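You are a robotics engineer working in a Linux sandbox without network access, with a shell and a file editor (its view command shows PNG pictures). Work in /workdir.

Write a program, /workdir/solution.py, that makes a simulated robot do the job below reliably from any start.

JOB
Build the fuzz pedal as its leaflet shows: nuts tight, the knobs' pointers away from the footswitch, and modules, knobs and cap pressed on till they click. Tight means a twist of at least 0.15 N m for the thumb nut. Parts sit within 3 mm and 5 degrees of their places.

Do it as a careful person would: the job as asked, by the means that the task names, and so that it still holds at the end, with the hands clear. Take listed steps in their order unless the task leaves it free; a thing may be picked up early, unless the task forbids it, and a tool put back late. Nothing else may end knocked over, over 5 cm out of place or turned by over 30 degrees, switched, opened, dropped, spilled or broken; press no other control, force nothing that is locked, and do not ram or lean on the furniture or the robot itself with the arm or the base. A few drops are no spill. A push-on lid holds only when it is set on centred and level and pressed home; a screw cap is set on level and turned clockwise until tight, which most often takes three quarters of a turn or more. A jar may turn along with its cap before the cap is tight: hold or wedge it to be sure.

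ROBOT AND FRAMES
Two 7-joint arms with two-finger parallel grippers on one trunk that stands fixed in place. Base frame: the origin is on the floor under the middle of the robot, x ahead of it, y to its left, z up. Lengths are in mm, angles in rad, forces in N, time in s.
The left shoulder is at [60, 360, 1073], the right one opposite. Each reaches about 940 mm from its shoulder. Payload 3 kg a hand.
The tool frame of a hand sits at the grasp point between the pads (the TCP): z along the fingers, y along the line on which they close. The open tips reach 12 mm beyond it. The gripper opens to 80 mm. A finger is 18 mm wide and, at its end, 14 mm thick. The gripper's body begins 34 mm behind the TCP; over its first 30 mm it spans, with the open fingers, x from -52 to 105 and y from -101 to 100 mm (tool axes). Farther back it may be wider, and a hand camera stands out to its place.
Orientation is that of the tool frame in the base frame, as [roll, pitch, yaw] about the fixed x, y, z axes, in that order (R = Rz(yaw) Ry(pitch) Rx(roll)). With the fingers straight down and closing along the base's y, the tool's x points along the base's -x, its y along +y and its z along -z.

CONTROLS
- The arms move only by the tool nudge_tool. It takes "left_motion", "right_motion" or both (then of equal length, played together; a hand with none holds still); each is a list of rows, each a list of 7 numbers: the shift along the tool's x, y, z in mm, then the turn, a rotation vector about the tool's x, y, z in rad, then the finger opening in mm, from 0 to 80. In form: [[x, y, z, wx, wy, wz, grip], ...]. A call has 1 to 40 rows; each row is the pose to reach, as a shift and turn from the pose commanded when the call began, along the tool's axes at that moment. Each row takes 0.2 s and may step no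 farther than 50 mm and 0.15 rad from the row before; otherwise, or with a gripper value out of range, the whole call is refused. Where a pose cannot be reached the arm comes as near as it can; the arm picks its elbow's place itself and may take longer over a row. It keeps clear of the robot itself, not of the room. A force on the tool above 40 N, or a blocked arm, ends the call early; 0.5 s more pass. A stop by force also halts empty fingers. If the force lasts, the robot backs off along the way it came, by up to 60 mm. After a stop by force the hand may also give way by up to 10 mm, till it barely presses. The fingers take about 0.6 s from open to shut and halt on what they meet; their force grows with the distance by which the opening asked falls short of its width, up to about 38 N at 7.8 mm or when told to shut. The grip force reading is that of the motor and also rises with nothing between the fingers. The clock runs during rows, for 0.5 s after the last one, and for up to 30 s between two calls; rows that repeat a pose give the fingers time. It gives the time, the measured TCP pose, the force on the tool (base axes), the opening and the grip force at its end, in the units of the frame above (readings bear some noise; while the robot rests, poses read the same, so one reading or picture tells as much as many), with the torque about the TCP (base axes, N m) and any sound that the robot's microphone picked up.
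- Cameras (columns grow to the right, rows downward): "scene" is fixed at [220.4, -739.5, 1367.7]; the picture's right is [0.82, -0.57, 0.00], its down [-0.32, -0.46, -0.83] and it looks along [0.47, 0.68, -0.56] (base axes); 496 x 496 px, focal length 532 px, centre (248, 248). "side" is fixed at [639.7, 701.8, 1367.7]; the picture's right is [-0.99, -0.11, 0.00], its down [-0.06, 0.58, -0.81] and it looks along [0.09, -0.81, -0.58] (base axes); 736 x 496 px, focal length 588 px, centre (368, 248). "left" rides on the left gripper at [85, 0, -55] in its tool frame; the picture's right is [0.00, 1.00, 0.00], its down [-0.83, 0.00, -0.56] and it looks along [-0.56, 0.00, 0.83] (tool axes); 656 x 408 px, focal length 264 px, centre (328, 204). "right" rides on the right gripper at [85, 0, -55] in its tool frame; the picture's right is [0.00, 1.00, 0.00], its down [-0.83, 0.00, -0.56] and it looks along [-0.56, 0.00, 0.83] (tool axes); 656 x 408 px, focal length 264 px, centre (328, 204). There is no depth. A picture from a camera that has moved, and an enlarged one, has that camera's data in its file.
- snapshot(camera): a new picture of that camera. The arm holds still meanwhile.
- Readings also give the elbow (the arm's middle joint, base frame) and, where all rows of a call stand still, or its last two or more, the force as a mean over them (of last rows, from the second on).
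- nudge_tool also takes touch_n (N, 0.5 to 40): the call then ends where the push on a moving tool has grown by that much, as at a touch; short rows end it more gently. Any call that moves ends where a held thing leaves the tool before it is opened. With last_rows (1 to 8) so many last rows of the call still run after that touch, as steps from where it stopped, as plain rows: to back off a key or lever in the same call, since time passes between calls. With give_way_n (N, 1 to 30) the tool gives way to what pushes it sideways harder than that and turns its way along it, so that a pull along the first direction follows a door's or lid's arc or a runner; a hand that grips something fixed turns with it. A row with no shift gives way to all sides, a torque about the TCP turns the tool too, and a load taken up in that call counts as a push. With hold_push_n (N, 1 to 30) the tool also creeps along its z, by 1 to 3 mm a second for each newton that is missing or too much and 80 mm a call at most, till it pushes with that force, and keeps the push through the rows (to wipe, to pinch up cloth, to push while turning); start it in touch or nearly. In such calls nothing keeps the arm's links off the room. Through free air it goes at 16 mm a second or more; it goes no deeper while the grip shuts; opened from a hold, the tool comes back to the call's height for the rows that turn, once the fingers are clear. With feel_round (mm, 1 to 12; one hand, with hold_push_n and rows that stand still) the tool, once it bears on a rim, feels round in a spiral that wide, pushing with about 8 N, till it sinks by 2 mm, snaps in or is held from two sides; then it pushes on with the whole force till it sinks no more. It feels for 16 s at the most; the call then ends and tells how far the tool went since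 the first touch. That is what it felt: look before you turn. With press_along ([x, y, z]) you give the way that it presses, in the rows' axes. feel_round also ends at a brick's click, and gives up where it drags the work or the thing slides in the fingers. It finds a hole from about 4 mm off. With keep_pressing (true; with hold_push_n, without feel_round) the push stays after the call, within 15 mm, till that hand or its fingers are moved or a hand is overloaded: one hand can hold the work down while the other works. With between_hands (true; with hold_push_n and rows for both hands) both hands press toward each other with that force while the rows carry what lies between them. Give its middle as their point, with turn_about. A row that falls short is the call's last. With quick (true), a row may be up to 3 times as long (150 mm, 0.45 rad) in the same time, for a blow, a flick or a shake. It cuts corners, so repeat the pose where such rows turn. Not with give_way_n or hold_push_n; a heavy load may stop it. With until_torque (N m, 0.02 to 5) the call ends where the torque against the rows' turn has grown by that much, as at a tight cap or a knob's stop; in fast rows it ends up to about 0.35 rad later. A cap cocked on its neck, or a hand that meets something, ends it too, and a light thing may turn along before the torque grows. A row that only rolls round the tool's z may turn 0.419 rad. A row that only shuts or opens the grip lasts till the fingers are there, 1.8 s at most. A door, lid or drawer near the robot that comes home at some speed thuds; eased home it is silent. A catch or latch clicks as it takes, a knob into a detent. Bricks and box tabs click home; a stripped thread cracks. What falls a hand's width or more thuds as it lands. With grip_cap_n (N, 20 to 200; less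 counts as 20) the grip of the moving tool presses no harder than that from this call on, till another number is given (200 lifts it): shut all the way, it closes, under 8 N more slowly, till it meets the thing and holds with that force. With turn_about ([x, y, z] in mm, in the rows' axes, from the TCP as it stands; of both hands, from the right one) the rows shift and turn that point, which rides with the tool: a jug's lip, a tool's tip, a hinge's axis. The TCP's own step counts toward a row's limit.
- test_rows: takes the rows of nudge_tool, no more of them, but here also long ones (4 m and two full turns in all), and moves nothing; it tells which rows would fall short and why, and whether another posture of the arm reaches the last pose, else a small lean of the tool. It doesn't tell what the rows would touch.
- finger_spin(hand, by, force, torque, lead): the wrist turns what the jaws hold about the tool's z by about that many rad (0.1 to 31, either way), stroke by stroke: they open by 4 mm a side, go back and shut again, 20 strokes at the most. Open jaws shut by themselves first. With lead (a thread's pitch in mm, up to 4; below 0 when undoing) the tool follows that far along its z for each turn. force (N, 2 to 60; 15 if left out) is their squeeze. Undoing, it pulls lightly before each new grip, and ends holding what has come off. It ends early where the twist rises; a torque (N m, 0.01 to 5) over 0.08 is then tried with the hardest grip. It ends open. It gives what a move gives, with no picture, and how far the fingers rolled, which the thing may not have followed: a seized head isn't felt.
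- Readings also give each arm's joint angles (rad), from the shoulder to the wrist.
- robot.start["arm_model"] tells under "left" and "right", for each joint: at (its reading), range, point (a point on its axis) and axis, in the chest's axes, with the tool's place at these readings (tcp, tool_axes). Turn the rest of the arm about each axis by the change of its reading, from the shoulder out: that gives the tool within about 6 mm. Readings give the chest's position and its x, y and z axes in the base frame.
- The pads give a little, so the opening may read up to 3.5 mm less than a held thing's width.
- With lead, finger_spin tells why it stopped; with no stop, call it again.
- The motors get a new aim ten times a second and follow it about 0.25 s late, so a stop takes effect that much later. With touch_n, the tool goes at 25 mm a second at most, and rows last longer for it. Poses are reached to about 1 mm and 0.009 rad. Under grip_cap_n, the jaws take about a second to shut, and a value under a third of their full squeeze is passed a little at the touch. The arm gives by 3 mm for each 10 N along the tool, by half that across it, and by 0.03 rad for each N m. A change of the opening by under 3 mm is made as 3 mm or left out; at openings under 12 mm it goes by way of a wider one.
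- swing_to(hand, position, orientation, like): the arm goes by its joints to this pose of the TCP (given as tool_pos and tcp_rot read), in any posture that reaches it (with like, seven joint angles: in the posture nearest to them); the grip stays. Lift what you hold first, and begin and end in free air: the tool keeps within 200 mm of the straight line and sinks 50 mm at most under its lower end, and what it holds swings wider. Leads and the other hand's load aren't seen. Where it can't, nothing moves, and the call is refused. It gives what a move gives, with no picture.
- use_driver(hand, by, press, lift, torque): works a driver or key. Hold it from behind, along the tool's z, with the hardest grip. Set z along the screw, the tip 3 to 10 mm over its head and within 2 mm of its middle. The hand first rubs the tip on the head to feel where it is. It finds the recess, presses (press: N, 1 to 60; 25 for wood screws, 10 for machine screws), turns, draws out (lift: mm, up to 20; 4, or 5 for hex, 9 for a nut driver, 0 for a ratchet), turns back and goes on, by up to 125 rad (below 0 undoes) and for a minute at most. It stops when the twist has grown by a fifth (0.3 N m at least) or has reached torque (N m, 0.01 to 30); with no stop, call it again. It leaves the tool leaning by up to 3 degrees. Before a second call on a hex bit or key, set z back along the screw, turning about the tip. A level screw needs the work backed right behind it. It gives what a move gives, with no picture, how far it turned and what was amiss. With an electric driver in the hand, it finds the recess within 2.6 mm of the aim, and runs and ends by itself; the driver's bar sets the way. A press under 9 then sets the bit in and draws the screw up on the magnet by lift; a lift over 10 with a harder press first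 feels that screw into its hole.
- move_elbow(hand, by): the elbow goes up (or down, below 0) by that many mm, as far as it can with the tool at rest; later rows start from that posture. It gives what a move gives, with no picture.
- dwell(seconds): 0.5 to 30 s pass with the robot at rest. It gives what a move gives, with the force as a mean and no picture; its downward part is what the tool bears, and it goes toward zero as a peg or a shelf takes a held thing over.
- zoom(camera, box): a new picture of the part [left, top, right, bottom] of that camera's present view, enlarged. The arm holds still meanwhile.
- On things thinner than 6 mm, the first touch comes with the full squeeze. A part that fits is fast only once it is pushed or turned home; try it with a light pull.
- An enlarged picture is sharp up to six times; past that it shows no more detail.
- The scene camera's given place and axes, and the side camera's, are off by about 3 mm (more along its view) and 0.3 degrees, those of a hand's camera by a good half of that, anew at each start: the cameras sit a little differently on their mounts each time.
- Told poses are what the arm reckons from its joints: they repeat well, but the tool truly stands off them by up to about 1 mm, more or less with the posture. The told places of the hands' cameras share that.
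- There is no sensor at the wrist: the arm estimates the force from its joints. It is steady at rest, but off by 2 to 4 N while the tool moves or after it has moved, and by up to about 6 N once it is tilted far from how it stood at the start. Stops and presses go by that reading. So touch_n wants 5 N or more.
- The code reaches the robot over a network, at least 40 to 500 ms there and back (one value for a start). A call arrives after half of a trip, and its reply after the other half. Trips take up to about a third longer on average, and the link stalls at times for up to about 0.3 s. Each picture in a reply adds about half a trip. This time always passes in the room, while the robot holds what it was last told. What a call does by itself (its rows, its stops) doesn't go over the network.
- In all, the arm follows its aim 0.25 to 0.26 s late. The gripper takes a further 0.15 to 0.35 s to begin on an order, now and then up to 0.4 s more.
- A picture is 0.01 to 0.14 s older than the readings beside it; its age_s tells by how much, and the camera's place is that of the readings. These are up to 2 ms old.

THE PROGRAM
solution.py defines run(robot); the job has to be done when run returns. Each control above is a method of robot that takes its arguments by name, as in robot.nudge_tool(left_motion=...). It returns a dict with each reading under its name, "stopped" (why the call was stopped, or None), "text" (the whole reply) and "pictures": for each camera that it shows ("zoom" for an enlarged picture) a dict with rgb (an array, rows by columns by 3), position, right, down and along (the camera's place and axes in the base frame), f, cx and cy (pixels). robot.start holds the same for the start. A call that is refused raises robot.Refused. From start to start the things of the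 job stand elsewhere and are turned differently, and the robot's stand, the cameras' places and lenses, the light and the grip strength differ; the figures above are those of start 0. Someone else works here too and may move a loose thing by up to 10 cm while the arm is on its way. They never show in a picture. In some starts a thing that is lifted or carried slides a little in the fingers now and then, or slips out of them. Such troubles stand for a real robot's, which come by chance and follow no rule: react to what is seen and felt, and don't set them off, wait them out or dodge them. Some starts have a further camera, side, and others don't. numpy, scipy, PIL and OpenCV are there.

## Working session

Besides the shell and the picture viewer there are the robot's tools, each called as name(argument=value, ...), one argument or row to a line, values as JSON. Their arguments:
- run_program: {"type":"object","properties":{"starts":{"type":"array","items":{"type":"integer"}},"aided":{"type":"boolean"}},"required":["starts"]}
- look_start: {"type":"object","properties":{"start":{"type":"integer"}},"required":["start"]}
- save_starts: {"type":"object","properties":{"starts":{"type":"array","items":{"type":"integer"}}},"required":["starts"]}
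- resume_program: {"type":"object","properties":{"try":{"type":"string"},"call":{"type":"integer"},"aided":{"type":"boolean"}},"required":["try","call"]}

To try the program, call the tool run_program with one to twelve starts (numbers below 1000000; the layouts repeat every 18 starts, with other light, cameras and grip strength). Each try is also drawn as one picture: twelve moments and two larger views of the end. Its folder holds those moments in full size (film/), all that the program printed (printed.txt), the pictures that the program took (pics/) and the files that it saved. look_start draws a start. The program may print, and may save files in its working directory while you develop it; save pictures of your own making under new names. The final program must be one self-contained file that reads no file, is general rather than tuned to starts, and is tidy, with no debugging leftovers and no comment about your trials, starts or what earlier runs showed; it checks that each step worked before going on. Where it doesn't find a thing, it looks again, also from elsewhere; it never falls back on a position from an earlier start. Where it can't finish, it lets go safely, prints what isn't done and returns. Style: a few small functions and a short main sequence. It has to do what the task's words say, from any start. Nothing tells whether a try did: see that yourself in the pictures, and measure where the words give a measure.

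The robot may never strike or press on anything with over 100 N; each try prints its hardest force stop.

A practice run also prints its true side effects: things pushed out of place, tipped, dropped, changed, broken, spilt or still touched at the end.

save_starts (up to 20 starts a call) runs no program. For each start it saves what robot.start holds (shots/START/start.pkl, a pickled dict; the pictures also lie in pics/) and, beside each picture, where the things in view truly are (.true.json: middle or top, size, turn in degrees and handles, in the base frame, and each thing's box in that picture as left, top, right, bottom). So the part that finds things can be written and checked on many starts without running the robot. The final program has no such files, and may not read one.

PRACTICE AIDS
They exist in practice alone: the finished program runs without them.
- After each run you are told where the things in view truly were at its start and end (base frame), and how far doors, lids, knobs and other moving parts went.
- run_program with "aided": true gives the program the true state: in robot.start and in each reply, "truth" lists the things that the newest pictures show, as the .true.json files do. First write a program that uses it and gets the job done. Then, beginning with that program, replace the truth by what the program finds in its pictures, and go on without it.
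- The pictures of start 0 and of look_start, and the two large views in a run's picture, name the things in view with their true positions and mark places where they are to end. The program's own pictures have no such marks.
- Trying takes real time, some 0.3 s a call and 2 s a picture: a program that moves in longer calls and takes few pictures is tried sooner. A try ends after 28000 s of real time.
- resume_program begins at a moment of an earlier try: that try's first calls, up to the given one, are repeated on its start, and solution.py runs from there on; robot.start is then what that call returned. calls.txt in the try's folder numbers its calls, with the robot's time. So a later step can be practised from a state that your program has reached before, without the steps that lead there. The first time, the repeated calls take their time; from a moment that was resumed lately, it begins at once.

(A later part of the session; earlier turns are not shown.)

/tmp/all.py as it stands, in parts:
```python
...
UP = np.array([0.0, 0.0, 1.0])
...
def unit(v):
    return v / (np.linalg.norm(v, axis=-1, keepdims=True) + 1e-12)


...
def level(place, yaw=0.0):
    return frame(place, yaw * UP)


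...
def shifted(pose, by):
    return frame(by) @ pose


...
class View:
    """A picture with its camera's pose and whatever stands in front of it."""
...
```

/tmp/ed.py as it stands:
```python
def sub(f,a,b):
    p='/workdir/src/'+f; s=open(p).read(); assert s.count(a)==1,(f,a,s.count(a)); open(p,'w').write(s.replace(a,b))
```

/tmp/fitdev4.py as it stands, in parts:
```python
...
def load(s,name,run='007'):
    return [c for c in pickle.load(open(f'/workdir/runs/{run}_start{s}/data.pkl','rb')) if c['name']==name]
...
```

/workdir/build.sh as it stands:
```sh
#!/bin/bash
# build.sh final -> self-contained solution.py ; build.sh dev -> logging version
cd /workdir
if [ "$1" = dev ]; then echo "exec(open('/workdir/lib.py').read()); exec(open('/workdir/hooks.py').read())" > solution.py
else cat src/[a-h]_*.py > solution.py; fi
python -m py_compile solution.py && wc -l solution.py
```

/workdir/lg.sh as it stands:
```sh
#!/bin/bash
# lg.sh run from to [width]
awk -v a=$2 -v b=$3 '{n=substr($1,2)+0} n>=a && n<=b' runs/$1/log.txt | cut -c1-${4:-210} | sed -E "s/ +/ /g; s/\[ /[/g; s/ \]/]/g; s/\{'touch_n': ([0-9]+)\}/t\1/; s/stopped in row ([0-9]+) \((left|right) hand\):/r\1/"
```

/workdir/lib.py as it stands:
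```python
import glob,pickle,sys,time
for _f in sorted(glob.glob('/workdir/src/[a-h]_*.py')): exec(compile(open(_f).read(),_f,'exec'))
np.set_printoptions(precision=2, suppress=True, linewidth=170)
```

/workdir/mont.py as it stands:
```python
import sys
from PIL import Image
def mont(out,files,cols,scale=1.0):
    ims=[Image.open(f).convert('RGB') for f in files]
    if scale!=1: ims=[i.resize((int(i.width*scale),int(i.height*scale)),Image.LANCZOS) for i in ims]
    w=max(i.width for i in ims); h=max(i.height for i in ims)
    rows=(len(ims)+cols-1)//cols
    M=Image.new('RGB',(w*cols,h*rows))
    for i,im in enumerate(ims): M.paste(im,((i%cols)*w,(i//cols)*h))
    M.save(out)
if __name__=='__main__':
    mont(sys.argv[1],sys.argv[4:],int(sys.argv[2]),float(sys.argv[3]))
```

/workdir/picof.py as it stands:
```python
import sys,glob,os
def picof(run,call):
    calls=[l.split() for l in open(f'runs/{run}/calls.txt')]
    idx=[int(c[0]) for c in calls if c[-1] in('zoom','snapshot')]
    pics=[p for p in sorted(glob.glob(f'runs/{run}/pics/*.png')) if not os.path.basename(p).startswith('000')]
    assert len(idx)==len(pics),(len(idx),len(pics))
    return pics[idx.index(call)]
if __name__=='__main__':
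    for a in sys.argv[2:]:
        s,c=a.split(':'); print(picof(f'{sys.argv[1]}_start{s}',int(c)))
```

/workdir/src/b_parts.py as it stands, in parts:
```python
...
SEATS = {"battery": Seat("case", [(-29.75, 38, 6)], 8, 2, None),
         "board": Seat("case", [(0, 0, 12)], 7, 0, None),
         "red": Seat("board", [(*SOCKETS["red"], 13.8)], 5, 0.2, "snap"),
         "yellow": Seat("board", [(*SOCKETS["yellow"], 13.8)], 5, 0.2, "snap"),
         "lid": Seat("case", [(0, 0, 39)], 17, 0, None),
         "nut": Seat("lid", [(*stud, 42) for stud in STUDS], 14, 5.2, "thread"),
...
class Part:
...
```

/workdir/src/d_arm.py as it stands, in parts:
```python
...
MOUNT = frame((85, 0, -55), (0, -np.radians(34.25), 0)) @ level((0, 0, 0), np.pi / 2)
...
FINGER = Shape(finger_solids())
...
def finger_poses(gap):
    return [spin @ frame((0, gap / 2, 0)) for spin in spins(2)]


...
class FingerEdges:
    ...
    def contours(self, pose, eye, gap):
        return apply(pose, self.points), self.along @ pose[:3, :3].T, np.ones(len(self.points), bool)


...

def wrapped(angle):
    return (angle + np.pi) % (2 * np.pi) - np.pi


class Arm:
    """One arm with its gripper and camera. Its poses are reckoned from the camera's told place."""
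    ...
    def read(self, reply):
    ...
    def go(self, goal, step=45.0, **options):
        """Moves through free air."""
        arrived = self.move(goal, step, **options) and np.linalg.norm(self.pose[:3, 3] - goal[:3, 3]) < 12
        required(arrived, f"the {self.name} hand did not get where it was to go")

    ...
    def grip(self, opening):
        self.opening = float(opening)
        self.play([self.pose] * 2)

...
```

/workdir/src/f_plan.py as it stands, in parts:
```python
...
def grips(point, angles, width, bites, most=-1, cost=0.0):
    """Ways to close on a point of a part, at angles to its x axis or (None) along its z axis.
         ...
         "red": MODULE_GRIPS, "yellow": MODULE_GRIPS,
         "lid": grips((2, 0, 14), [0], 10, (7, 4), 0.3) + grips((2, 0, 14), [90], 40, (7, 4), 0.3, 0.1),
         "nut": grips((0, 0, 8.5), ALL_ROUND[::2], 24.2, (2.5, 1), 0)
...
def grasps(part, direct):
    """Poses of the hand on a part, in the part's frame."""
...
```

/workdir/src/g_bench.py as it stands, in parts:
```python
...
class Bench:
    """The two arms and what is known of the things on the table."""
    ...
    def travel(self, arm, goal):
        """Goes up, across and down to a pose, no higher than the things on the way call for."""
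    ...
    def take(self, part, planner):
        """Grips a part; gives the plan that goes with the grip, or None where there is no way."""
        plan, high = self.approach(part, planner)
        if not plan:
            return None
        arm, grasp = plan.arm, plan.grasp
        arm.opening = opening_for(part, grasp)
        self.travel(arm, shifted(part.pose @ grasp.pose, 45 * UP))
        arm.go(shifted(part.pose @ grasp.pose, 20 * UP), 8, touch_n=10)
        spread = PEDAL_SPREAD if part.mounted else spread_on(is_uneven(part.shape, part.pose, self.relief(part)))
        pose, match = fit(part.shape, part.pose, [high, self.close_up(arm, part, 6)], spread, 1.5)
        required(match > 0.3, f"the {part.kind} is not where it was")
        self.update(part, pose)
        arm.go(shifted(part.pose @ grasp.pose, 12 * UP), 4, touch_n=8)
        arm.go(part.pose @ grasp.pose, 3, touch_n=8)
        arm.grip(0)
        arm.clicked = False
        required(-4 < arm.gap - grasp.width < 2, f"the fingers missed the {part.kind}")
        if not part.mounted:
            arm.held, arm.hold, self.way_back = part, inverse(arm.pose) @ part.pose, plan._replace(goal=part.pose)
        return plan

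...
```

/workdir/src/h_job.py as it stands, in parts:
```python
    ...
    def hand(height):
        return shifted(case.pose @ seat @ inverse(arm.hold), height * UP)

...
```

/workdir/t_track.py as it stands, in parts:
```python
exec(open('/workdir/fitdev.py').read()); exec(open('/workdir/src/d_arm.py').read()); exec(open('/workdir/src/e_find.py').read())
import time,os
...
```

View /workdir/runs/064_start7001/film.png

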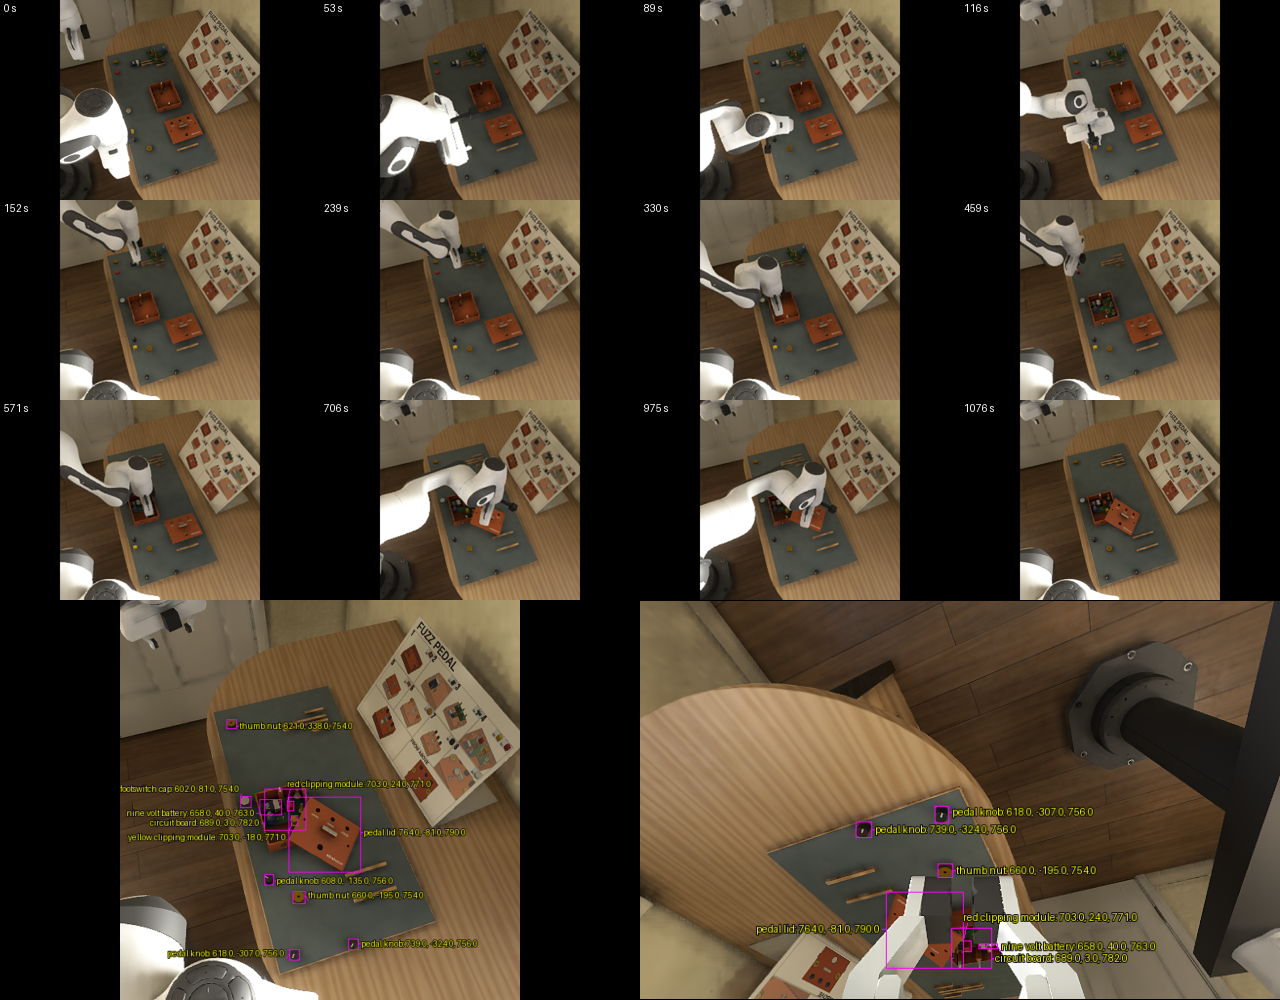

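```bash
cd /workdir; grep snapshot runs/064_start7001/calls.txt | awk '{printf "%s:%s ",$1,$2}'; echo; sed -n 225,473p runs/064_start7001/calls.txt | awk '{printf "%s%s ",$1,substr($4,1,1)}'
```

```text
4:9.1 12:20.6 80:181.0 86:188.6 102:251.7 108:259.3 304:662.5 310:670.2 340:748.5 346:756.1 375:835.1 381:842.9 410:918.8 416:926.5 445:1001.5 451:1009.1 
225n 226n 227z 228n 229n 230z 231n 232n 233n 234n 235n 236n 237n 238n 239n 240n 241n 242z 243n 244n 245z 246n 247n 248n 249z 250n 251n 252z 253z 254n 255n 256z 257z 258n 259n 260n 261n 262n 263n 264z 265n 266n 267z 268n 269n 270n 271z 272n 273n 274z 275z 276n 277n 278z 279z 280n 281n 282n 283n 284n 285n 286n 287n 288z 289n 290n 291z 292n 293n 294n 295z 296n 297n 298n 299n 300n 301n 302n 303n 304s 305z 306z 307z 308z 309n 310s 311z 312z 313z 314z 315n 316n 317z 318n 319n 320z 321n 322n 323n 324z 325n 326n 327z 328z 329n 330n 331n 332n 333n 334n 335n 336n 337n 338n 339n 340s 341z 342z 343z 344z 345n 346s 347z 348z 349z 350z 351n 352n 353z 354n 355n 356z 357n 358n 359n 360z 361n 362n 363z 364z 365n 366n 367n 368n 369n 370n 371n 372n 373n 374n 375s 376z 377z 378z 379z 380n 381s 382z 383z 384z 385z 386n 387n 388z 389n 390n 391z 392n 393n 394n 395z 396n 397n 398z 399z 400n 401n 402n 403n 404n 405n 406n 407n 408n 409n 410s 411z 412z 413z 414z 415n 416s 417z 418z 419z 420z 421n 422n 423z 424n 425n 426z 427n 428n 429n 430z 431n 432n 433z 434z 435n 436n 437n 438n 439n 440n 441n 442n 443n 444n 445s 446z 447z 448z 449z 450n 451s 452z 453z 454z 455z 456n 457n 458z 459n 460n 461z 462n 463n 464n 465z 466n 467n 468n 469n 470n 471n 472n 473n 
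```

```bash
cd /workdir; python mont.py v/a.jpg 4 0.5 $(python picof.py 064 7001:295 7001:304 7001:317 7001:320 7001:324 7001:327 7001:328 7001:356 7001:360 7001:363 7001:364 7001:395 7001:398 7001:399 7001:461 7001:465); sed -n 292,340p runs/064_start7001/calls.txt | awk '{printf "%s:%s%s ",$1,$2,substr($4,1,1)}'
```

```text
292:641.3n 293:643.4n 294:645.1n 295:645.4z 296:647.7n 297:650.1n 298:651.3n 299:653.0n 300:655.1n 301:656.8n 302:658.7n 303:662.2n 304:662.5s 305:663.0z 306:663.4z 307:664.0z 308:664.5z 309:669.8n 310:670.2s 311:670.7z 312:671.2z 313:671.7z 314:672.2z 315:703.1n 316:706.4n 317:706.8z 318:708.9n 319:711.1n 320:711.6z 321:713.7n 322:715.7n 323:717.0n 324:717.3z 325:719.4n 326:722.7n 327:723.1z 328:723.9z 329:725.8n 330:727.3n 331:730.6n 332:732.0n 333:733.9n 334:736.4n 335:738.9n 336:741.1n 337:742.9n 338:744.8n 339:748.0n 340:748.5s 
```

View /workdir/v/a.jpg

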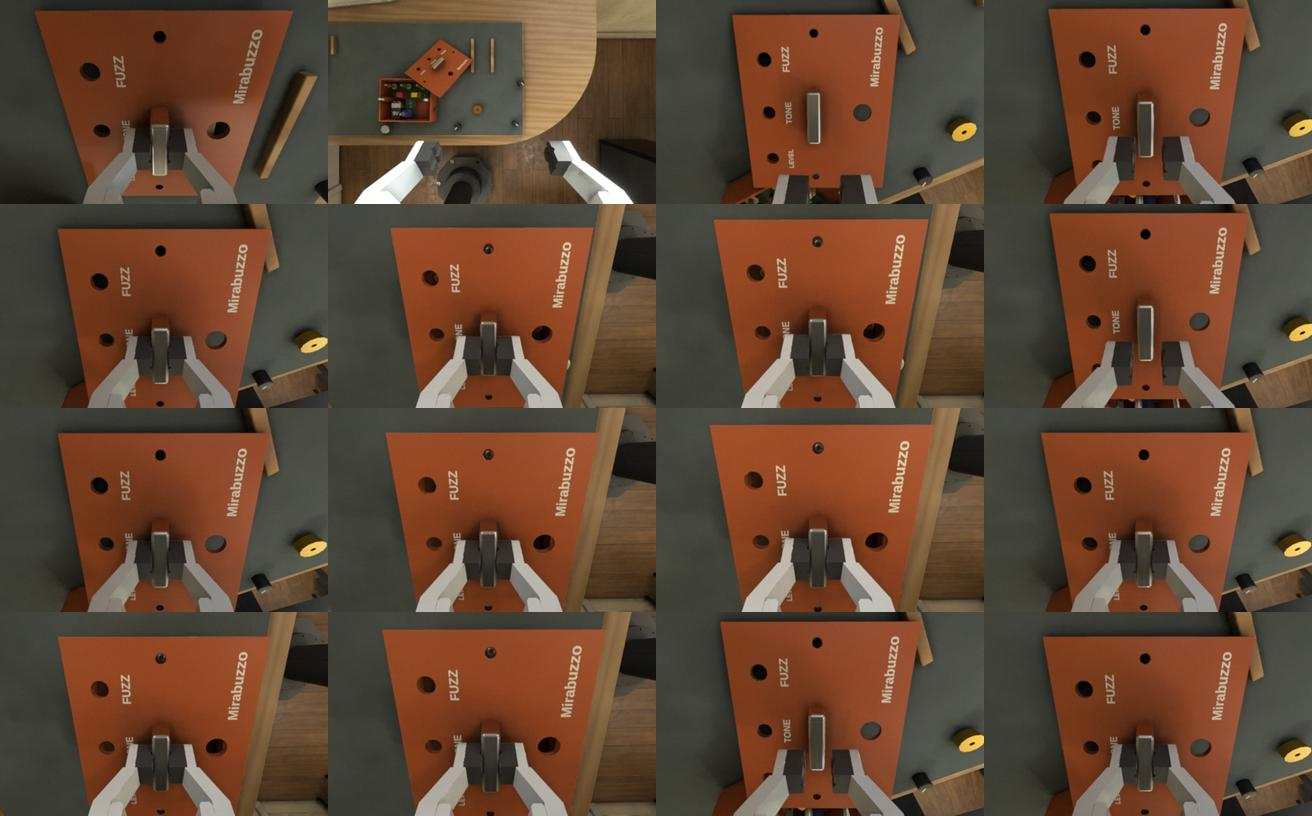

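```bash
cd /workdir; cat > exp.py <<'EOF'
def restore(robot):
    old=pickle.load(open('/workdir/shots/3/start.pkl','rb')); robot.start={**old,**robot.start,'pictures':old['pictures']}
    b=Bench(robot)
    pose=level((689.,3,747.6), np.radians(-1))
    b.parts=[Part('case',pose)]+[Part(k,pose@level(SEATS[k].places[0])) for k in ('battery','board','red','yellow')]
    for p in b.parts: p.mounted=True
    b.home=level((808,36,747.6))
    return b
EOF
echo 75 > limit.txt; ./build.sh dev; sed -n 1,40p hooks.py | cut -c1-200
```

```text
1 solution.py
# development only: logging, overlays, checkpoints
import os,traceback
from PIL import Image
np.set_printoptions(precision=2, suppress=True, linewidth=200)
CALLS=[0]; MADE=[0]; LIMIT=[int(open("/workdir/limit.txt").read())]; NOW=[0.0]; PIC=[0]; LAST={}; T0=time.time(); TAG=[str(os.getpid())+'-'+str(int(T0)%100000)]
class Spy:
    def __init__(s,r): s.r=r; s.start=r.start; s.Refused=r.Refused
    def __getattr__(s,n):
        f=getattr(s.r,n)
        def g(**k):
            CALLS[0]+=1; MADE[0]+=1
            if MADE[0]>LIMIT[0]: raise SystemExit('call limit')
            try: out=f(**k)
            except s.Refused as e: say('REFUSED',e); raise
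            NOW[0]=out.get('time_s',NOW[0]); LAST['r']=out
            if out.get('truth'): LAST['t']=out['truth']
            return out
        return g
def ptxt(p): return f'{p[:3,3]} yaw {np.degrees(yaw_of(p)):.1f} lean {np.degrees(lean_of(p)):.1f}'
def extra(text): return ' | '.join(l for l in text.split('\n') if l and not l.startswith(('time_s','left_','right_','chest','stops so far','left joints allow','right joints allow'))).replace('the forc
def say(*a): print(f'[{CALLS[0]} {NOW[0]:.0f}s]',*a,file=open('log.txt','a'))
def F(s): return np.array(LAST['r'][s.name+'_wrist_force'])
_play=Arm.play
def play(s,poses,**k):
    _play(s,poses,**k); g=poses[-1]
    say('   ',s.name[0],len(poses),s.pose[:3,3],'e',s.pose[:3,3]-g[:3,3],(turn_of(s.pose@inverse(g))*1000).round(),'F',F(s),'g',round(s.opening,1),s.gap,k or '',extra(LAST['r'].get('text','')),'q',np.
Arm.play=play
_work=Arm.work
def work(s,rows,opening=0,**k):
    q=s.roll; _work(s,rows,opening,**k); T=LAST['r'].get('truth') or []
    lid=[t['yaw'] for t in T if t['name']=='pedal lid']; nut=[t for t in T if t['name']=='thumb nut' and np.linalg.norm(np.array(t['centre'])-s.pose[:3,3])<25]
    say('  work',len(rows),f'd {rows[-1][0]:.1f} t {rows[-1][1]:.2f} q {q:.2f}>{s.roll:.2f}',s.pose[:3,3].round(1),'F',F(s),'T',s.torque,s.gap,'STOP'+extra(LAST['r'].get('text',''))[10:70] if s.stoppe
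Arm.work=work
_twist=Arm.wind_up
def twist(s,idle):
    r=_twist(s,idle); say('  TWIST',round(idle,2),r); return r
Arm.wind_up=twist
_feel=Arm.feel
def feel(s,w):
    p=s.pose[:3,3]; _feel(s,w); say('  FEEL',w,s.pose[:3,3]-p,'F',F(s),extra(LAST['r'].get('text','')))
```

resume_program(
  try="064_start7001",
  call=301,
  aided=true,
)

```text
start 7001: the program crashed; ended at 837 s after 75 calls; force stops 0; side effects: none; picture: runs/065_start7001/film.png
truly, at the start (base frame, mm): nine volt battery middle [720.0, 295.0, 757.0], turned -89.0 degrees; circuit board middle [864.0, 326.0, 777.0], turned 104.0 degrees; pedal lid middle [837.0, -147.0, 765.0], turned 2.0 degrees; red clipping module middle [613.0, 263.0, 754.0], turned 47.0 degrees; yellow clipping module middle [607.0, -93.0, 754.0], turned -15.0 degrees; thumb nut middle [621.0, 338.0, 754.0], turned 79.0 degrees; thumb nut middle [660.0, -195.0, 754.0], turned 76.0 degrees; pedal knob middle [618.0, -307.0, 756.0], turned 143.0 degrees; pedal knob middle [608.0, -135.0, 756.0], turned 44.0 degrees; pedal knob middle [739.0, -324.0, 756.0], turned 135.0 degrees; footswitch cap middle [617.0, 15.0, 754.0], turned 98.0 degrees; pedal board middle [753.0, 36.0, 748.0], turned -90.0 degrees
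truly, at the end (base frame, mm): nine volt battery middle [658.0, 40.0, 763.0], turned -91.0 degrees; circuit board middle [689.0, 3.0, 782.0], turned -91.0 degrees; pedal lid middle [786.0, -92.0, 784.0], turned -36.0 degrees; red clipping module middle [703.0, 24.0, 771.0], turned 89.0 degrees; yellow clipping module middle [703.0, -18.0, 771.0], turned 89.0 degrees; thumb nut middle [621.0, 338.0, 754.0], turned 79.0 degrees; thumb nut middle [660.0, -195.0, 754.0], turned 76.0 degrees; pedal knob middle [618.0, -307.0, 756.0], turned 143.0 degrees; pedal knob middle [608.0, -135.0, 756.0], turned 44.0 degrees; pedal knob middle [739.0, -324.0, 756.0], turned 135.0 degrees; footswitch cap middle [602.0, 81.0, 754.0], turned 68.0 degrees; pedal case middle [688.0, 2.0, 776.0], turned -91.0 degrees; pedal board middle [753.0, 36.0, 748.0], turned -90.0 degrees
29 TROUBLE the case is not seen where it should be attempt>mount>put_in>insert>see_pedal>refind>required
65 TROUBLE the case is not seen where it should be attempt>mount>put_in>insert>see_pedal>refind>required
call limit
```

```bash
cd /workdir; ./lg.sh 065_start7001 13 36 230 | grep -vE "^\[15 .*(nut|knob|cap|red|yellow)"; ls runs/065_start7001 | head -30
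```

```text
[15 671s] SURVEY mat [751.93 35.78 747.8] yaw -0.1 lean 0.0
[15 671s] case [687.56 2.13 775.54] yaw -0.9 lean 0.0 True
[15 671s] battery [657.1 40.61 762.14] yaw -0.9 lean 0.0 True
[15 671s] board [689.06 2.1 781.59] yaw -0.9 lean 0.0 True
[15 671s] lid [783.31 -92.84 786.01] yaw 55.0 lean 17.8 
[15 671s] TAKE lid [783.31 -92.84 786.01]
[16 708s] l 21 [541.01 430.43 999.58] e [1.01 0.43 -0.42] [1. 1. -5.] F [0.4 -1.1 -1.3] g 80.0 80.0 q [0.3 -0.1 -0.5 -0.1 0.9 -1.3]
[17 712s] r 12 [785.92 -91.44 858.91] e [0.35 -0.16 -0.03] [-5. -4. -2.] F [0.2 -0.3 0.2] g 16.0 15.7 q [0.4 1. -0.1 0. 1.2 -2.2]
[18 712s] locate lid r 2.10 m 0.80 z [0.3 -0.1 1.] [782.43 -90.34 775.31] yaw 55.1 lean 17.7 d [2.15 1.28 -0.45] [0. 0. -0.] | T [-0.5 0.4 1.6] yaw 54 tilt 18
[19 714s] r 3 [787.8 -90.7 838.46] e [0.1 -0.71 -0.05] [-3. -2. -3.] F [1.1 -1.2 0.1] g 16.0 15.7 q 
[20 716s] r 6 [788.2 -90.2 813.46] e [0.5 -0.21 -0.05] [-3. -2. -3.] F [0.5 -0.1 1.8] g 16.0 15.7 t10 q 
[21 716s] fit lid m 0.81 [782.44 -90.31 774.97] yaw 55.1 lean 17.9 d [0.04 0.01 -0.35] [0.1 0.2 0.] | T [-0.5 0.5 1.2] yaw 54 tilt 18
[22 719s] r 5 [788.01 -90.09 805.25] e [0.24 -0.09 0.1] [4. 2. -3.] F [0.9 0. 1.9] g 16.0 15.7 t8 q 
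[23 721s] r 7 [788.31 -89.79 793.75] e [0.54 0.21 0.6] [4. 2. -3.] F [0.6 -0.2 2.1] g 16.0 15.7 t8 q 
[24 722s] r 2 [788.31 -89.89 793.85] e [0. -0.1 0.1] [-1. 1. 0.] F [0.4 -0.8 2.4] g 0.0 9.8 q 
[24 722s] TOOK right w 10 cost 0.74 tilt 0.07 final
[25 722s] refind lid m 0.93/1 [782.43 -89.83 774.55] yaw 55.1 lean 17.9 d [0.28 0.17 -0.06] [-0.2 0.1 0.] | T [-0.5 1. 0.8] yaw 54 tilt 18
[26 725s] r 5 [788.23 -89.46 834.29] e [0.2 0.1 0.05] [1. -1. 2.] F [0.9 0. -2.2] g 0.0 9.8 q 
[27 728s] r 12 [689.43 4.04 837.29] e [-0.16 0.48 0.11] [1. -0. 1.] F [1.3 -1.1 -1.4] g 0.0 9.6 q [0.8 1. -0.3 0. 1.2 -1.]
[28 728s] refind lid m 0.71/2 [687.38 1.3 813.98] yaw -1.0 lean 1.0 d [0.03 -0.73 -4.] [-0.4 0.9 -0.] | T [-0.4 0.4 1.7] yaw -1 tilt 0
[29 728s] REFIND FAILED case best 0.00 [687.56 2.13 747.59] yaw -0.9 lean 0.0 d [0. 0. 0.] [-0. 0. -0.] | T [-0.4 0.1 -0.5] yaw -1 tilt 0
[29 728s] TROUBLE the case is not seen where it should be attempt>mount>put_in>insert>see_pedal>refind>required
[30 731s] r 2 [689.55 3.43 837.47] e [0. -0.2 -0.1] [0. 2. 0.] F [1.3 -1.2 -1.9] g 0.0 9.6 q 
[31 733s] r 3 [689.65 3.53 838.87] e [0.1 0.1 0.14] [-0. -0. -0.] F [0.3 -1.4 -2.3] g 0.0 9.6 q 
[32 736s] r 12 [788.85 -90.17 838.57] e [0.32 0.23 -0.16] [-2. -3. -1.] F [-0.5 1.2 -1.4] g 0.0 9.6 q [0.4 1.1 -0. 0. 1.2 -2.2]
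[33 738s] r 3 [788.65 -90.77 808.27] e [0.12 -0.37 0.29] [-2. -3. -1.] F [0.9 0.1 -2.1] g 0.0 9.6 q 
[34 739s] r 5 [788.55 -90.77 800.47] e [0.02 -0.37 -0.51] [-2. -3. -1.] F [0.3 0. 0.3] g 0.0 9.6 t9 q 
[35 742s] r 8 [788.95 -90.27 798.77] e [0.42 0.13 3.79] [-1. 1. 4.] F [0.7 0.4 5.5] g 0.0 9.6 t7 q 
[36 744s] r 2 [789.05 -90.37 798.77] e [0.1 -0.1 0.] [-3. -1. -2.] F [0.1 -0.1 1.9] g 17.6 17.6 q 
calls.txt
film
film.png
fits.pkl
log.txt
o
pics
printed.txt
solution.py
```

```bash
cd /workdir; cat > t_lid.py <<'EOF'
import re,glob,collections
for f in sorted(glob.glob('runs/0[3-6]*_start*/log.txt')):
    L=open(f).read().splitlines(); kind=None
    for i,l in enumerate(L):
        m=re.search(r'TAKE (\w+)',l)
        if m: kind=m[1]
        m=re.search(r'TOOK (\w+) w (\S+) cost (\S+) tilt (\S+) (final|aside)',l)
        if m and kind=='lid':
            nxt=L[i+1:i+16]
            lean=re.search(r'refind lid .*?lean (\S+)',nxt[0])
            if not lean and m[5]=='final': continue
            ms=[re.search(r'(refind case m|FAILED case best) (\S+)',x) for x in nxt]
            ins=[x.split('INSERTED')[1] for x in L[i+1:i+22] if 'INSERTED' in x]
            print(f.split('/')[1],m[1][0],m[2],m[3],m[4],m[5],lean and lean[1],[x[2] for x in ms if x],ins[:1])
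EOF
python t_lid.py | cut -c1-150
```

```text
032_start0 r 40 1.01 0.18 final 4.9 ['0.89/5', '0.92/5'] [' lid [ 0.03 -0.35  0.13] yaw 0.1 lean 0.1']
032_start2 r 10 0.05 0.00 final 0.1 ['0.68/5', '0.86/5', '0.73/5'] [' lid [0.51 0.05 1.25] yaw 0.0 lean 0.1']
032_start7 l 10 0.00 0.01 aside None [] []
032_start9 r 10 0.03 0.00 final 0.1 ['0.91/5', '0.92/5', '0.81/5'] [' lid [-0.13  0.52 -0.64] yaw -0.2 lean 0.3']
036_start36 r 40 1.33 0.31 final 4.6 ['1.00/6', '0.84/6'] [' lid [0.31 0.27 1.59] yaw -0.3 lean 0.1']
036_start37 r 40 0.53 0.15 final 0.0 ['0.91/6', '0.90/6'] [' lid [ 0.13  0.06 -0.1 ] yaw -0.3 lean 0.2']
036_start38 r 10 0.05 0.00 final 0.2 ['0.94/6', '0.94/6'] [' lid [ 0.1   0.18 -0.59] yaw -0.0 lean 0.1']
036_start39 r 40 0.28 0.00 final 0.2 ['0.96/6', '0.98/6'] [' lid [ 0.01  0.44 -0.14] yaw -0.1 lean 0.2']
036_start40 r 10 0.16 0.00 final 0.2 ['0.94/6', '0.93/6'] [' lid [-0.32 -0.18 -0.66] yaw -0.2 lean 0.1']
036_start41 r 10 0.07 0.01 final 0.1 ['0.88/6', '0.91/6'] [' lid [ 0.27  0.47 -1.6 ] yaw -0.1 lean 0.3']
036_start42 r 10 0.07 0.00 final 0.1 ['0.95/6', '0.97/6'] [' lid [0.15 0.26 0.22] yaw -0.1 lean 0.1']
036_start43 l 10 0.00 0.00 aside None [] []
036_start43 l 10 0.12 0.00 final 0.1 ['0.92/6', '0.87/6'] [' lid [ 0.46  0.38 -0.74] yaw -0.0 lean 0.1']
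036_start44 r 10 0.06 0.01 final 0.1 ['0.86/6', '0.84/6'] [' lid [ 0.19  0.42 -0.62] yaw 0.0 lean 0.2']
036_start45 r 10 0.02 0.00 final 0.2 ['0.90/6', '0.92/6', '0.94/6'] [' lid [ 0.79  0.34 -0.36] yaw -0.1 lean 0.0']
036_start46 r 10 0.02 0.01 final 0.2 ['0.89/6', '0.97/6'] [' lid [ 0.3   0.32 -0.84] yaw 0.1 lean 0.1']
036_start47 r 10 0.21 0.08 final 4.5 ['0.93/6', '0.94/6'] [' lid [ 0.44  0.41 -0.27] yaw -0.2 lean 0.2']
038_start36 r 40 1.24 0.31 final 4.7 ['0.70/7', '0.90/7'] [' lid [1.02 0.33 0.97] yaw 0.1 lean 0.3']
038_start38 r 10 0.04 0.01 final 0.2 ['0.87/7', '0.87/7'] [' lid [ 0.73 -0.06  0.88] yaw 0.0 lean 0.2']
038_start44 r 10 0.06 0.00 final 0.1 ['0.67/7', '0.93/7'] [' lid [0.69 0.18 0.91] yaw -0.2 lean 0.1']
038_start45 r 10 0.02 0.00 final 0.1 ['0.71/7', '0.76/7'] [' lid [0.02 0.24 0.8 ] yaw -0.0 lean 0.1']
038_start47 r 10 0.21 0.07 final 4.6 ['0.70/7', '0.82/7'] [' lid [0.28 0.39 0.24] yaw -0.2 lean 0.2']
038_start48 r 10 0.03 0.01 final 0.8 ['0.37/31', '0.82/7'] [' lid [-0.55 -0.65  1.98] yaw 0.1 lean 0.4']
038_start49 r 10 0.08 0.01 final 0.0 ['0.78/7', '0.85/7'] [' lid [ 0.55  0.28 -0.25] yaw -0.0 lean 0.2']
038_start50 r 10 0.14 0.00 final 0.1 ['0.69/7', '0.68/7'] [' lid [-0.19 -0.23  0.74] yaw 0.1 lean 0.0']
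038_start51 r 10 0.24 0.09 aside None [] []
038_start52 r 10 0.10 0.00 final 0.2 ['0.77/7', '0.93/7'] [' lid [ 0.14  0.12 -0.87] yaw 0.1 lean 0.1']
038_start53 r 10 0.68 0.17 final 4.9 ['0.88/7', '0.89/7'] [' lid [ 0.84  0.37 -0.16] yaw 0.0 lean 0.1']
039_start37 r 40 0.53 0.16 final 0.1 ['0.81/3', '0.81/2'] [' lid [-0.1  -0.21  1.03] yaw -0.1 lean 0.1']
039_start39 r 40 0.28 0.00 final 0.2 ['0.92/2', '0.91/2'] [' lid [-0.62  0.79  0.32] yaw 0.2 lean 0.0']
039_start40 r 10 0.16 0.00 final 0.2 ['0.85/2', '0.85/2'] [' lid [0.39 0.2  0.19] yaw -0.1 lean 0.2']
039_start42 r 10 0.06 0.01 final 0.1 ['0.63/2', '0.71/2'] [' lid [ 0.45 -0.01  0.87] yaw -0.1 lean 0.3']
039_start43 l 10 0.00 0.00 aside None [] []
039_start43 l 40 0.26 0.00 final 0.2 ['0.90/2', '0.91/2'] [' lid [ 0.57 -0.25  0.77] yaw 0.1 lean 0.1']
039_start44 r 10 0.05 0.00 final 0.3 ['0.84/2', '0.88/2'] [' lid [0.3  0.08 1.03] yaw 0.2 lean 0.1']
039_start45 r 10 0.02 0.00 final 0.3 ['0.74/2', '0.75/2'] [' lid [ 0.4  -0.13  0.2 ] yaw 0.1 lean 0.0']
039_start47 r 10 0.21 0.08 final 4.9 ['0.69/2', '0.83/2'] [' lid [-0.22 -0.07  0.33] yaw -0.1 lean 0.1']
039_start48 r 10 0.02 0.00 final 0.3 [] []
039_start48 r 10 0.03 0.01 final 0.3 ['0.83/3', '0.78/2'] [' lid [-0.21  0.    1.15] yaw -0.1 lean 0.2']
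039_start51 r 10 0.25 0.09 aside None [] []
039_start51 r 10 0.01 0.01 final 0.2 ['0.81/3', '0.77/2'] [' lid [0.53 0.36 0.04] yaw -0.1 lean 0.1']
039_start53 r 10 0.67 0.17 final 5.1 ['0.87/2', '0.82/2'] [' lid [0.31 0.64 0.11] yaw -0.1 lean 0.1']
043_start57 r 40 0.29 0.00 final 0.2 ['0.91/2', '0.94/1'] [' lid [0.33 0.08 0.35] yaw -0.1 lean 0.1']
043_start61 l 10 0.00 0.01 aside None [] []
043_start61 l 10 0.11 0.00 final 0.4 ['0.76/2', '0.80/2'] [' lid [-0.2  -0.16  0.91] yaw -0.2 lean 0.2']
044_start20 r 10 0.06 0.01 final 0.1 ['0.85/2', '0.86/2'] [' lid [-0.    0.24 -0.4 ] yaw 0.3 lean 0.1']
044_start26 r 10 0.06 0.00 final 0.1 ['0.86/2', '0.90/2'] [' lid [-0.55  0.04  0.9 ] yaw 0.1 lean 0.2']
046_start57 r 40 0.29 0.01 final 0.2 ['0.94/2', '0.92/1'] [' lid [ 0.2   0.5  -0.27] yaw -0.1 lean 0.1']
048_start20 r 10 0.06 0.00 final 0.1 ['0.86/2', '0.85/2'] [' lid [ 0.04  0.44 -0.61] yaw -0.0 lean 0.3']
048_start26 r 10 0.06 0.00 final 0.0 ['0.92/1', '0.87/2'] [' lid [ 0.13 -0.1   0.87] yaw 0.2 lean 0.1']
052_start76 r 10 0.18 0.01 final 0.1 ['0.70/2', '0.86/2'] [' lid [0.22 0.84 0.49] yaw -0.1 lean 0.1']
059_start61 l 10 0.00 0.00 aside None [] []
059_start61 l 10 0.11 0.00 final 0.2 ['0.86/2', '0.87/2'] [' lid [ 0.53 -0.38  0.67] yaw -0.1 lean 0.1']
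059_start63 r 10 0.02 0.00 final 0.3 ['0.81/2', '0.82/2'] [' lid [ 0.56 -0.17  0.56] yaw 0.0 lean 0.2']
059_start66 r 10 0.02 0.01 final 0.2 ['0.73/2', '0.86/2'] [' lid [ 0.02 -0.26  0.2 ] yaw -0.2 lean 0.2']
059_start72 r 40 1.13 0.31 final 4.7 ['0.75/2', '0.76/2'] [' lid [-0.07 -0.19  1.22] yaw 0.2 lean 0.1']
059_start74 r 10 0.07 0.00 final 0.1 ['0.86/2', '0.84/2'] [' lid [0.91 0.35 0.05] yaw -0.1 lean 0.0']
059_start75 r 40 0.27 0.01 final 0.2 ['0.96/2', '0.89/2'] [' lid [-0.11 -0.04  0.19] yaw 0.0 lean 0.1']
060_start66 r 10 0.02 0.00 final 0.1 ['0.88/2', '0.87/2'] [' lid [0.14 0.32 0.26] yaw 0.3 lean 0.2']
060_start72 r 40 1.24 0.31 final 4.6 ['0.77/2', '0.89/2'] [' lid [-0.09 -0.58  0.88] yaw 0.2 lean 0.2']
063_start94 r 10 0.18 0.01 final 0.2 ['0.68/2', '0.79/2'] []
065_start7001 r 10 0.74 0.07 final 17.9 ['0.00'] []
065_start7001 r 10 0.75 0.07 final 17.8 ['0.00'] []
```

```bash
cd /workdir; cat > t_vis.py <<'EOF'
import time
exec(open('/workdir/lib.py').read())
case=Part('case',level((690,0,747.6)))
for kind,place,heights in (('lid',(0,0,39),(31,26)),('board',(0,0,12),(38,16)),('battery',(-29.75,38,6),(44,17))):
  part=Part(kind,case.pose@level(place))
  for g in grasps(part,True):
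    if g.cost-0.5*abs(g.tilt)>0.11: continue
    out=[]
    for h in heights:
        pose=shifted(part.pose,h*UP); hand=pose@g.pose
        v=View(np.zeros((408,656,3),np.uint8),264,(328,204),hand@MOUNT,np.ones(3),[(part.shape,pose)]+[(FINGER,hand@p) for p in finger_poses(g.width)])
        out.append(len(v.contours(case.shape,case.pose)[0]))
    print(kind,g.width,g.tilt,(hand@MOUNT)[:3,3].round()-(690,0,0),out)
EOF
python t_vis.py
```

```text
lid 10 0 [  2.  85. 887.] [178, 176]
lid 10 0.15 [  2.  75. 899.] [132, 132]
lid 10 -0.15 [  2.  93. 873.] [366, 283]
lid 10 0.3 [  2.  63. 909.] [0, 0]
lid 10 -0.3 [  2.  99. 859.] [562, 497]
lid 10 0 [  2. -85. 887.] [178, 176]
lid 10 0.15 [  2. -75. 899.] [132, 132]
lid 10 -0.15 [  2. -93. 873.] [244, 219]
lid 10 0.3 [  2. -63. 909.] [0, 0]
lid 10 -0.3 [  2. -99. 859.] [371, 317]
lid 40 0 [-83.   0. 887.] [272, 264]
lid 40 0.15 [-73.   0. 899.] [212, 206]
lid 40 -0.15 [-91.   0. 873.] [300, 292]
lid 40 0.3 [-61.   0. 909.] [148, 148]
lid 40 -0.3 [-97.   0. 859.] [330, 284]
lid 40 0 [ 87.   0. 887.] [256, 248]
lid 40 0.15 [ 77.   0. 899.] [236, 228]
lid 40 -0.15 [ 95.   0. 873.] [230, 220]
lid 40 0.3 [ 65.   0. 909.] [148, 148]
lid 40 -0.3 [101.   0. 859.] [402, 312]
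board 18 0 [-122.    0.  856.] [1072, 912]
board 18 0.15 [-111.    0.  868.] [990, 777]
board 18 -0.15 [-131.    0.  842.] [1089, 1007]
board 18 0 [ 48.   0. 856.] [636, 846]
board 18 0.15 [ 37.   0. 868.] [780, 893]
board 18 -0.15 [ 57.   0. 842.] [580, 755]
battery 26.4 0 [-116.   38.  849.] [707, 680]
battery 26.4 0 [ 54.  38. 849.] [1139, 991]
```

```bash
cd /workdir; python - <<'EOF'
exec(open('/tmp/ed.py').read())
sub('f_plan.py','grips((2, 0, 14), [0], 10, (7, 4), 0.3) +','grips((2, 0, 14), [0], 10, (7, 4), 0.15) +')
EOF
grep -n '"lid": grips' src/f_plan.py; echo 60 > limit.txt
```

```text
31:         "lid": grips((2, 0, 14), [0], 10, (7, 4), 0.15) + grips((2, 0, 14), [90], 40, (7, 4), 0.3, 0.1),
```

resume_program(
  try="064_start7001",
  call=301,
  aided=true,
)

```text
start 7001: the program crashed; ended at 810 s after 60 calls; force stops 0; side effects: none; picture: runs/066_start7001/film.png
truly, at the start (base frame, mm): nine volt battery middle [720.0, 295.0, 757.0], turned -89.0 degrees; circuit board middle [864.0, 326.0, 777.0], turned 104.0 degrees; pedal lid middle [837.0, -147.0, 765.0], turned 2.0 degrees; red clipping module middle [613.0, 263.0, 754.0], turned 47.0 degrees; yellow clipping module middle [607.0, -93.0, 754.0], turned -15.0 degrees; thumb nut middle [621.0, 338.0, 754.0], turned 79.0 degrees; thumb nut middle [660.0, -195.0, 754.0], turned 76.0 degrees; pedal knob middle [618.0, -307.0, 756.0], turned 143.0 degrees; pedal knob middle [608.0, -135.0, 756.0], turned 44.0 degrees; pedal knob middle [739.0, -324.0, 756.0], turned 135.0 degrees; footswitch cap middle [617.0, 15.0, 754.0], turned 98.0 degrees; pedal board middle [753.0, 36.0, 748.0], turned -90.0 degrees
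truly, at the end (base frame, mm): nine volt battery middle [658.0, 40.0, 763.0], turned -91.0 degrees; circuit board middle [689.0, 3.0, 782.0], turned -91.0 degrees; pedal lid middle [786.0, -91.0, 784.0], turned -36.0 degrees; red clipping module middle [703.0, 24.0, 771.0], turned 89.0 degrees; yellow clipping module middle [703.0, -18.0, 771.0], turned 89.0 degrees; thumb nut middle [621.0, 338.0, 754.0], turned 79.0 degrees; thumb nut middle [660.0, -195.0, 754.0], turned 76.0 degrees; pedal knob middle [618.0, -307.0, 756.0], turned 143.0 degrees; pedal knob middle [608.0, -135.0, 756.0], turned 44.0 degrees; pedal knob middle [739.0, -324.0, 756.0], turned 135.0 degrees; footswitch cap middle [602.0, 81.0, 754.0], turned 68.0 degrees; pedal case middle [688.0, 2.0, 776.0], turned -91.0 degrees; pedal board middle [753.0, 36.0, 748.0], turned -90.0 degrees
23 TROUBLE the right hand did not get where it was to go attempt>mount>put_in>fetch>take>go>required
46 TROUBLE the right hand did not get where it was to go attempt>mount>put_in>fetch>take>go>required
call limit
```

```bash
cd /workdir; ./lg.sh 066_start7001 15 25 230 | grep -vE "^\[15 .*(nut|knob|cap|red|yellow|battery|board)"; ./lg.sh 066_start7001 38 47 230 | grep -vE "^\[3[0-9] .*(nut|knob|cap|red|yellow|battery|board)"
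```

```text
[15 671s] SURVEY mat [751.96 35.79 747.73] yaw -0.1 lean 0.0
[15 671s] case [687.5 2.2 775.53] yaw -0.8 lean 0.0 True
[15 671s] lid [783.42 -93.06 786.1] yaw 55.0 lean 18.0 
[15 671s] TAKE lid [783.42 -93.06 786.1]
[16 708s] l 21 [540.61 430.63 999.48] e [0.61 0.63 -0.52] [-5. -4. -1.] F [0.5 -1.8 0.] g 80.0 80.0 q [0.3 -0.1 -0.5 -0.1 0.9 -1.3]
[17 712s] r 20 [766.85 -112.39 885.53] e [-0.07 0.02 0.62] [-4. 2. -1.] F [0.3 0.3 -1.] g 46.0 46.0 q [0.4 0.8 -0.1 0.5 1. -1.2]
[18 714s] r 5 [786.15 -93.69 858.93] e [0.14 -0.14 0.24] [-0. 3. 5.] F [1.5 0.6 -0.8] g 46.0 46.0 q 
[19 714s] locate lid r 1.95 m 0.88 z [0.3 -0.1 1.] [782.51 -89.91 774.75] yaw 55.1 lean 17.9 d [2.15 1.91 -1.12] [-0. 0. -0.] | T [-0.4 0.9 1.] yaw 54 tilt 18
[20 717s] r 3 [788.22 -91.8 837.49] e [0.07 -0.16 -0.09] [-4. 2. 2.] F [1.3 1.3 -1.2] g 46.0 46.0 q 
[21 719s] r 6 [788.92 -91.6 812.39] e [0.77 0.04 -0.19] [2. 1. -3.] F [0.7 0.7 0.8] g 46.0 46.0 t10 q 
[22 719s] fit lid m 0.80 [782.5 -89.86 774.53] yaw 55.1 lean 17.9 d [-0.02 0.03 -0.22] [0.1 -0.1 -0.] | T [-0.4 0.9 0.8] yaw 54 tilt 18
[23 722s] r 5 [789.48 -92.17 808.26] e [1.35 -0.56 3.89] [0. 2. -1.] F [0.9 0.4 1.8] g 46.0 46.0 t8 r5 TOUCH q 
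[23 722s] TROUBLE the right hand did not get where it was to go attempt>mount>put_in>fetch>take>go>required
[24 724s] r 6 [789.08 -91.97 900.16] e [-0.4 0.2 0.16] [1. 2. 0.] F [1. 1.1 -0.7] g 46.0 46.0 q 
[25 725s] r 4 [788.68 -92.67 959.46] e [-0.4 -0.7 -0.54] [0. -0. 0.] F [0.7 1.2 -0.4] g 80.0 80.0 q 
[38 740s] SURVEY mat [751.96 35.79 747.73] yaw -0.1 lean 0.0
[38 740s] case [687.73 2.22 775.52] yaw -0.8 lean 0.0 True
[38 740s] lid [783.33 -93.19 786.55] yaw 54.9 lean 18.0 
[38 740s] TAKE lid [783.33 -93.19 786.55]
[39 776s] l 21 [540.54 429.92 999.57] e [0.54 -0.08 -0.43] [-3. -1. -1.] F [-0.3 -2.7 -0.1] g 80.0 80.0 q [0.3 -0.1 -0.4 -0.1 0.9 -1.3]
[40 781s] r 20 [766.8 -112.82 885.73] e [-0.03 0.04 0.42] [-4. -3. -3.] F [-0.5 1.5 0.] g 46.0 46.0 q [0.4 0.8 -0.1 0.5 0.9 -1.2]
[41 782s] r 5 [785.9 -93.62 858.73] e [-0.03 0.07 -0.41] [-1. -2. -0.] F [1.4 0.8 -0.3] g 46.0 46.0 q 
[42 782s] locate lid r 1.95 m 0.89 z [0.3 -0.1 1.] [782.59 -89.72 774.77] yaw 55.0 lean 17.9 d [2.32 2.22 -1.55] [-0. -0. 0.] | T [-0.3 1. 1.] yaw 54 tilt 18
[43 785s] r 3 [788.15 -90.88 837.55] e [-0.08 0.59 -0.05] [-2. 1. 1.] F [0.2 1.6 0.3] g 46.0 46.0 q 
[44 787s] r 6 [787.85 -90.88 812.15] e [-0.38 0.59 -0.45] [-2. 1. 1.] F [1.2 0.6 -0.1] g 46.0 46.0 t10 q 
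[45 787s] fit lid m 0.76 [782.52 -89.53 774.41] yaw 54.9 lean 17.9 d [-0.09 0.16 -0.36] [0.1 -0.1 -0.1] | T [-0.4 1.2 0.6] yaw 54 tilt 18
[46 790s] r 5 [788.34 -91.1 809.] e [0.21 0.24 4.76] [3. -1. 1.] F [0.8 1.2 0.5] g 46.0 46.0 t8 r4 TOUCH q 
[46 790s] TROUBLE the right hand did not get where it was to go attempt>mount>put_in>fetch>take>go>required
[47 792s] r 6 [788.04 -91. 899.4] e [-0.3 0.1 -0.6] [0. -0. -1.] F [1.8 -0.1 -0.9] g 46.0 46.0 q 
```

```bash
cd /workdir; python - <<'EOF'
exec(open('/tmp/ed.py').read())
sub('g_bench.py','''        self.travel(arm, shifted(part.pose @ grasp.pose, 45 * UP))
        arm.go(shifted(part.pose @ grasp.pose, 20 * UP), 8, touch_n=10)''','''        self.travel(arm, backed_off(part.pose @ grasp.pose, 45))
        arm.go(backed_off(part.pose @ grasp.pose, 20), 8, touch_n=10)''')
sub('g_bench.py','''        arm.go(shifted(part.pose @ grasp.pose, 12 * UP), 4, touch_n=8)''','''        arm.go(backed_off(part.pose @ grasp.pose, 12), 4, touch_n=8)''')
sub('d_arm.py','''def wrapped(angle):''','''def backed_off(hand, height):
    """The hand raised in the plane between its jaws, so that neither finger comes down on what it is to grip."""
    return shifted(hand, height * unit(UP - hand[2, 1] * hand[:3, 1]))


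def wrapped(angle):''')
EOF
echo 60 > limit.txt
```

```text
(no output)
```

resume_program(
  try="064_start7001",
  call=301,
  aided=true,
)

```text
start 7001: the program crashed; ended at 790 s after 60 calls; force stops 0; side effects: fz nut1 is still touched; picture: runs/067_start7001/film.png
truly, at the start (base frame, mm): nine volt battery middle [720.0, 295.0, 757.0], turned -89.0 degrees; circuit board middle [864.0, 326.0, 777.0], turned 104.0 degrees; pedal lid middle [837.0, -147.0, 765.0], turned 2.0 degrees; red clipping module middle [613.0, 263.0, 754.0], turned 47.0 degrees; yellow clipping module middle [607.0, -93.0, 754.0], turned -15.0 degrees; thumb nut middle [621.0, 338.0, 754.0], turned 79.0 degrees; thumb nut middle [660.0, -195.0, 754.0], turned 76.0 degrees; pedal knob middle [618.0, -307.0, 756.0], turned 143.0 degrees; pedal knob middle [608.0, -135.0, 756.0], turned 44.0 degrees; pedal knob middle [739.0, -324.0, 756.0], turned 135.0 degrees; footswitch cap middle [617.0, 15.0, 754.0], turned 98.0 degrees; pedal board middle [753.0, 36.0, 748.0], turned -90.0 degrees
truly, at the end (base frame, mm): nine volt battery middle [658.0, 40.0, 763.0], turned -91.0 degrees; circuit board middle [688.0, 3.0, 782.0], turned -91.0 degrees; pedal lid middle [688.0, 2.0, 798.0], turned -91.0 degrees; red clipping module middle [703.0, 24.0, 771.0], turned 89.0 degrees; yellow clipping module middle [703.0, -18.0, 771.0], turned 89.0 degrees; thumb nut middle [621.0, 338.0, 754.0], turned 79.0 degrees; thumb nut middle [690.0, 63.0, 802.0], turned 102.0 degrees; pedal knob middle [618.0, -307.0, 756.0], turned 143.0 degrees; pedal knob middle [608.0, -135.0, 756.0], turned 44.0 degrees; pedal knob middle [739.0, -324.0, 756.0], turned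 135.0 degrees; footswitch cap middle [602.0, 81.0, 754.0], turned 68.0 degrees; pedal case middle [688.0, 3.0, 776.0], turned -91.0 degrees; pedal board middle [753.0, 36.0, 748.0], turned -90.0 degrees; pedal leaflet middle [1093.0, 93.0, 873.0], turned -85.0 degrees
call limit
```

```bash
cd /workdir; cat > exp.py <<'EOF'
_nudge=Arm.nudge; RNG=np.random.default_rng(); DROPS=[]
def nudge(s,rows,**k):
    rows=np.array(rows,float)
    if s.held and not s.held.mounted and not k and not rows[:,6].any() and np.linalg.norm(rows[-1,:3])>15 and len(DROPS)<6 and s.gap>3 and RNG.random()<0.15:
        n=int(RNG.integers(1,len(rows))); rows=np.vstack([rows,rows[-1:],rows[-1:]])[:n+3]; rows[n:,6]=min(80,s.gap+12)
        _nudge(s,rows); _nudge(s,[[0]*6+[0]]*2); s.stopped='dropped'; DROPS.append(1)
        say('DROPPED',s.held.kind,s.pose[:3,3],s.gap); return
    _nudge(s,rows,**k)
Arm.nudge=nudge
EOF
echo 1500 > limit.txt
```

```text
(no output)
```

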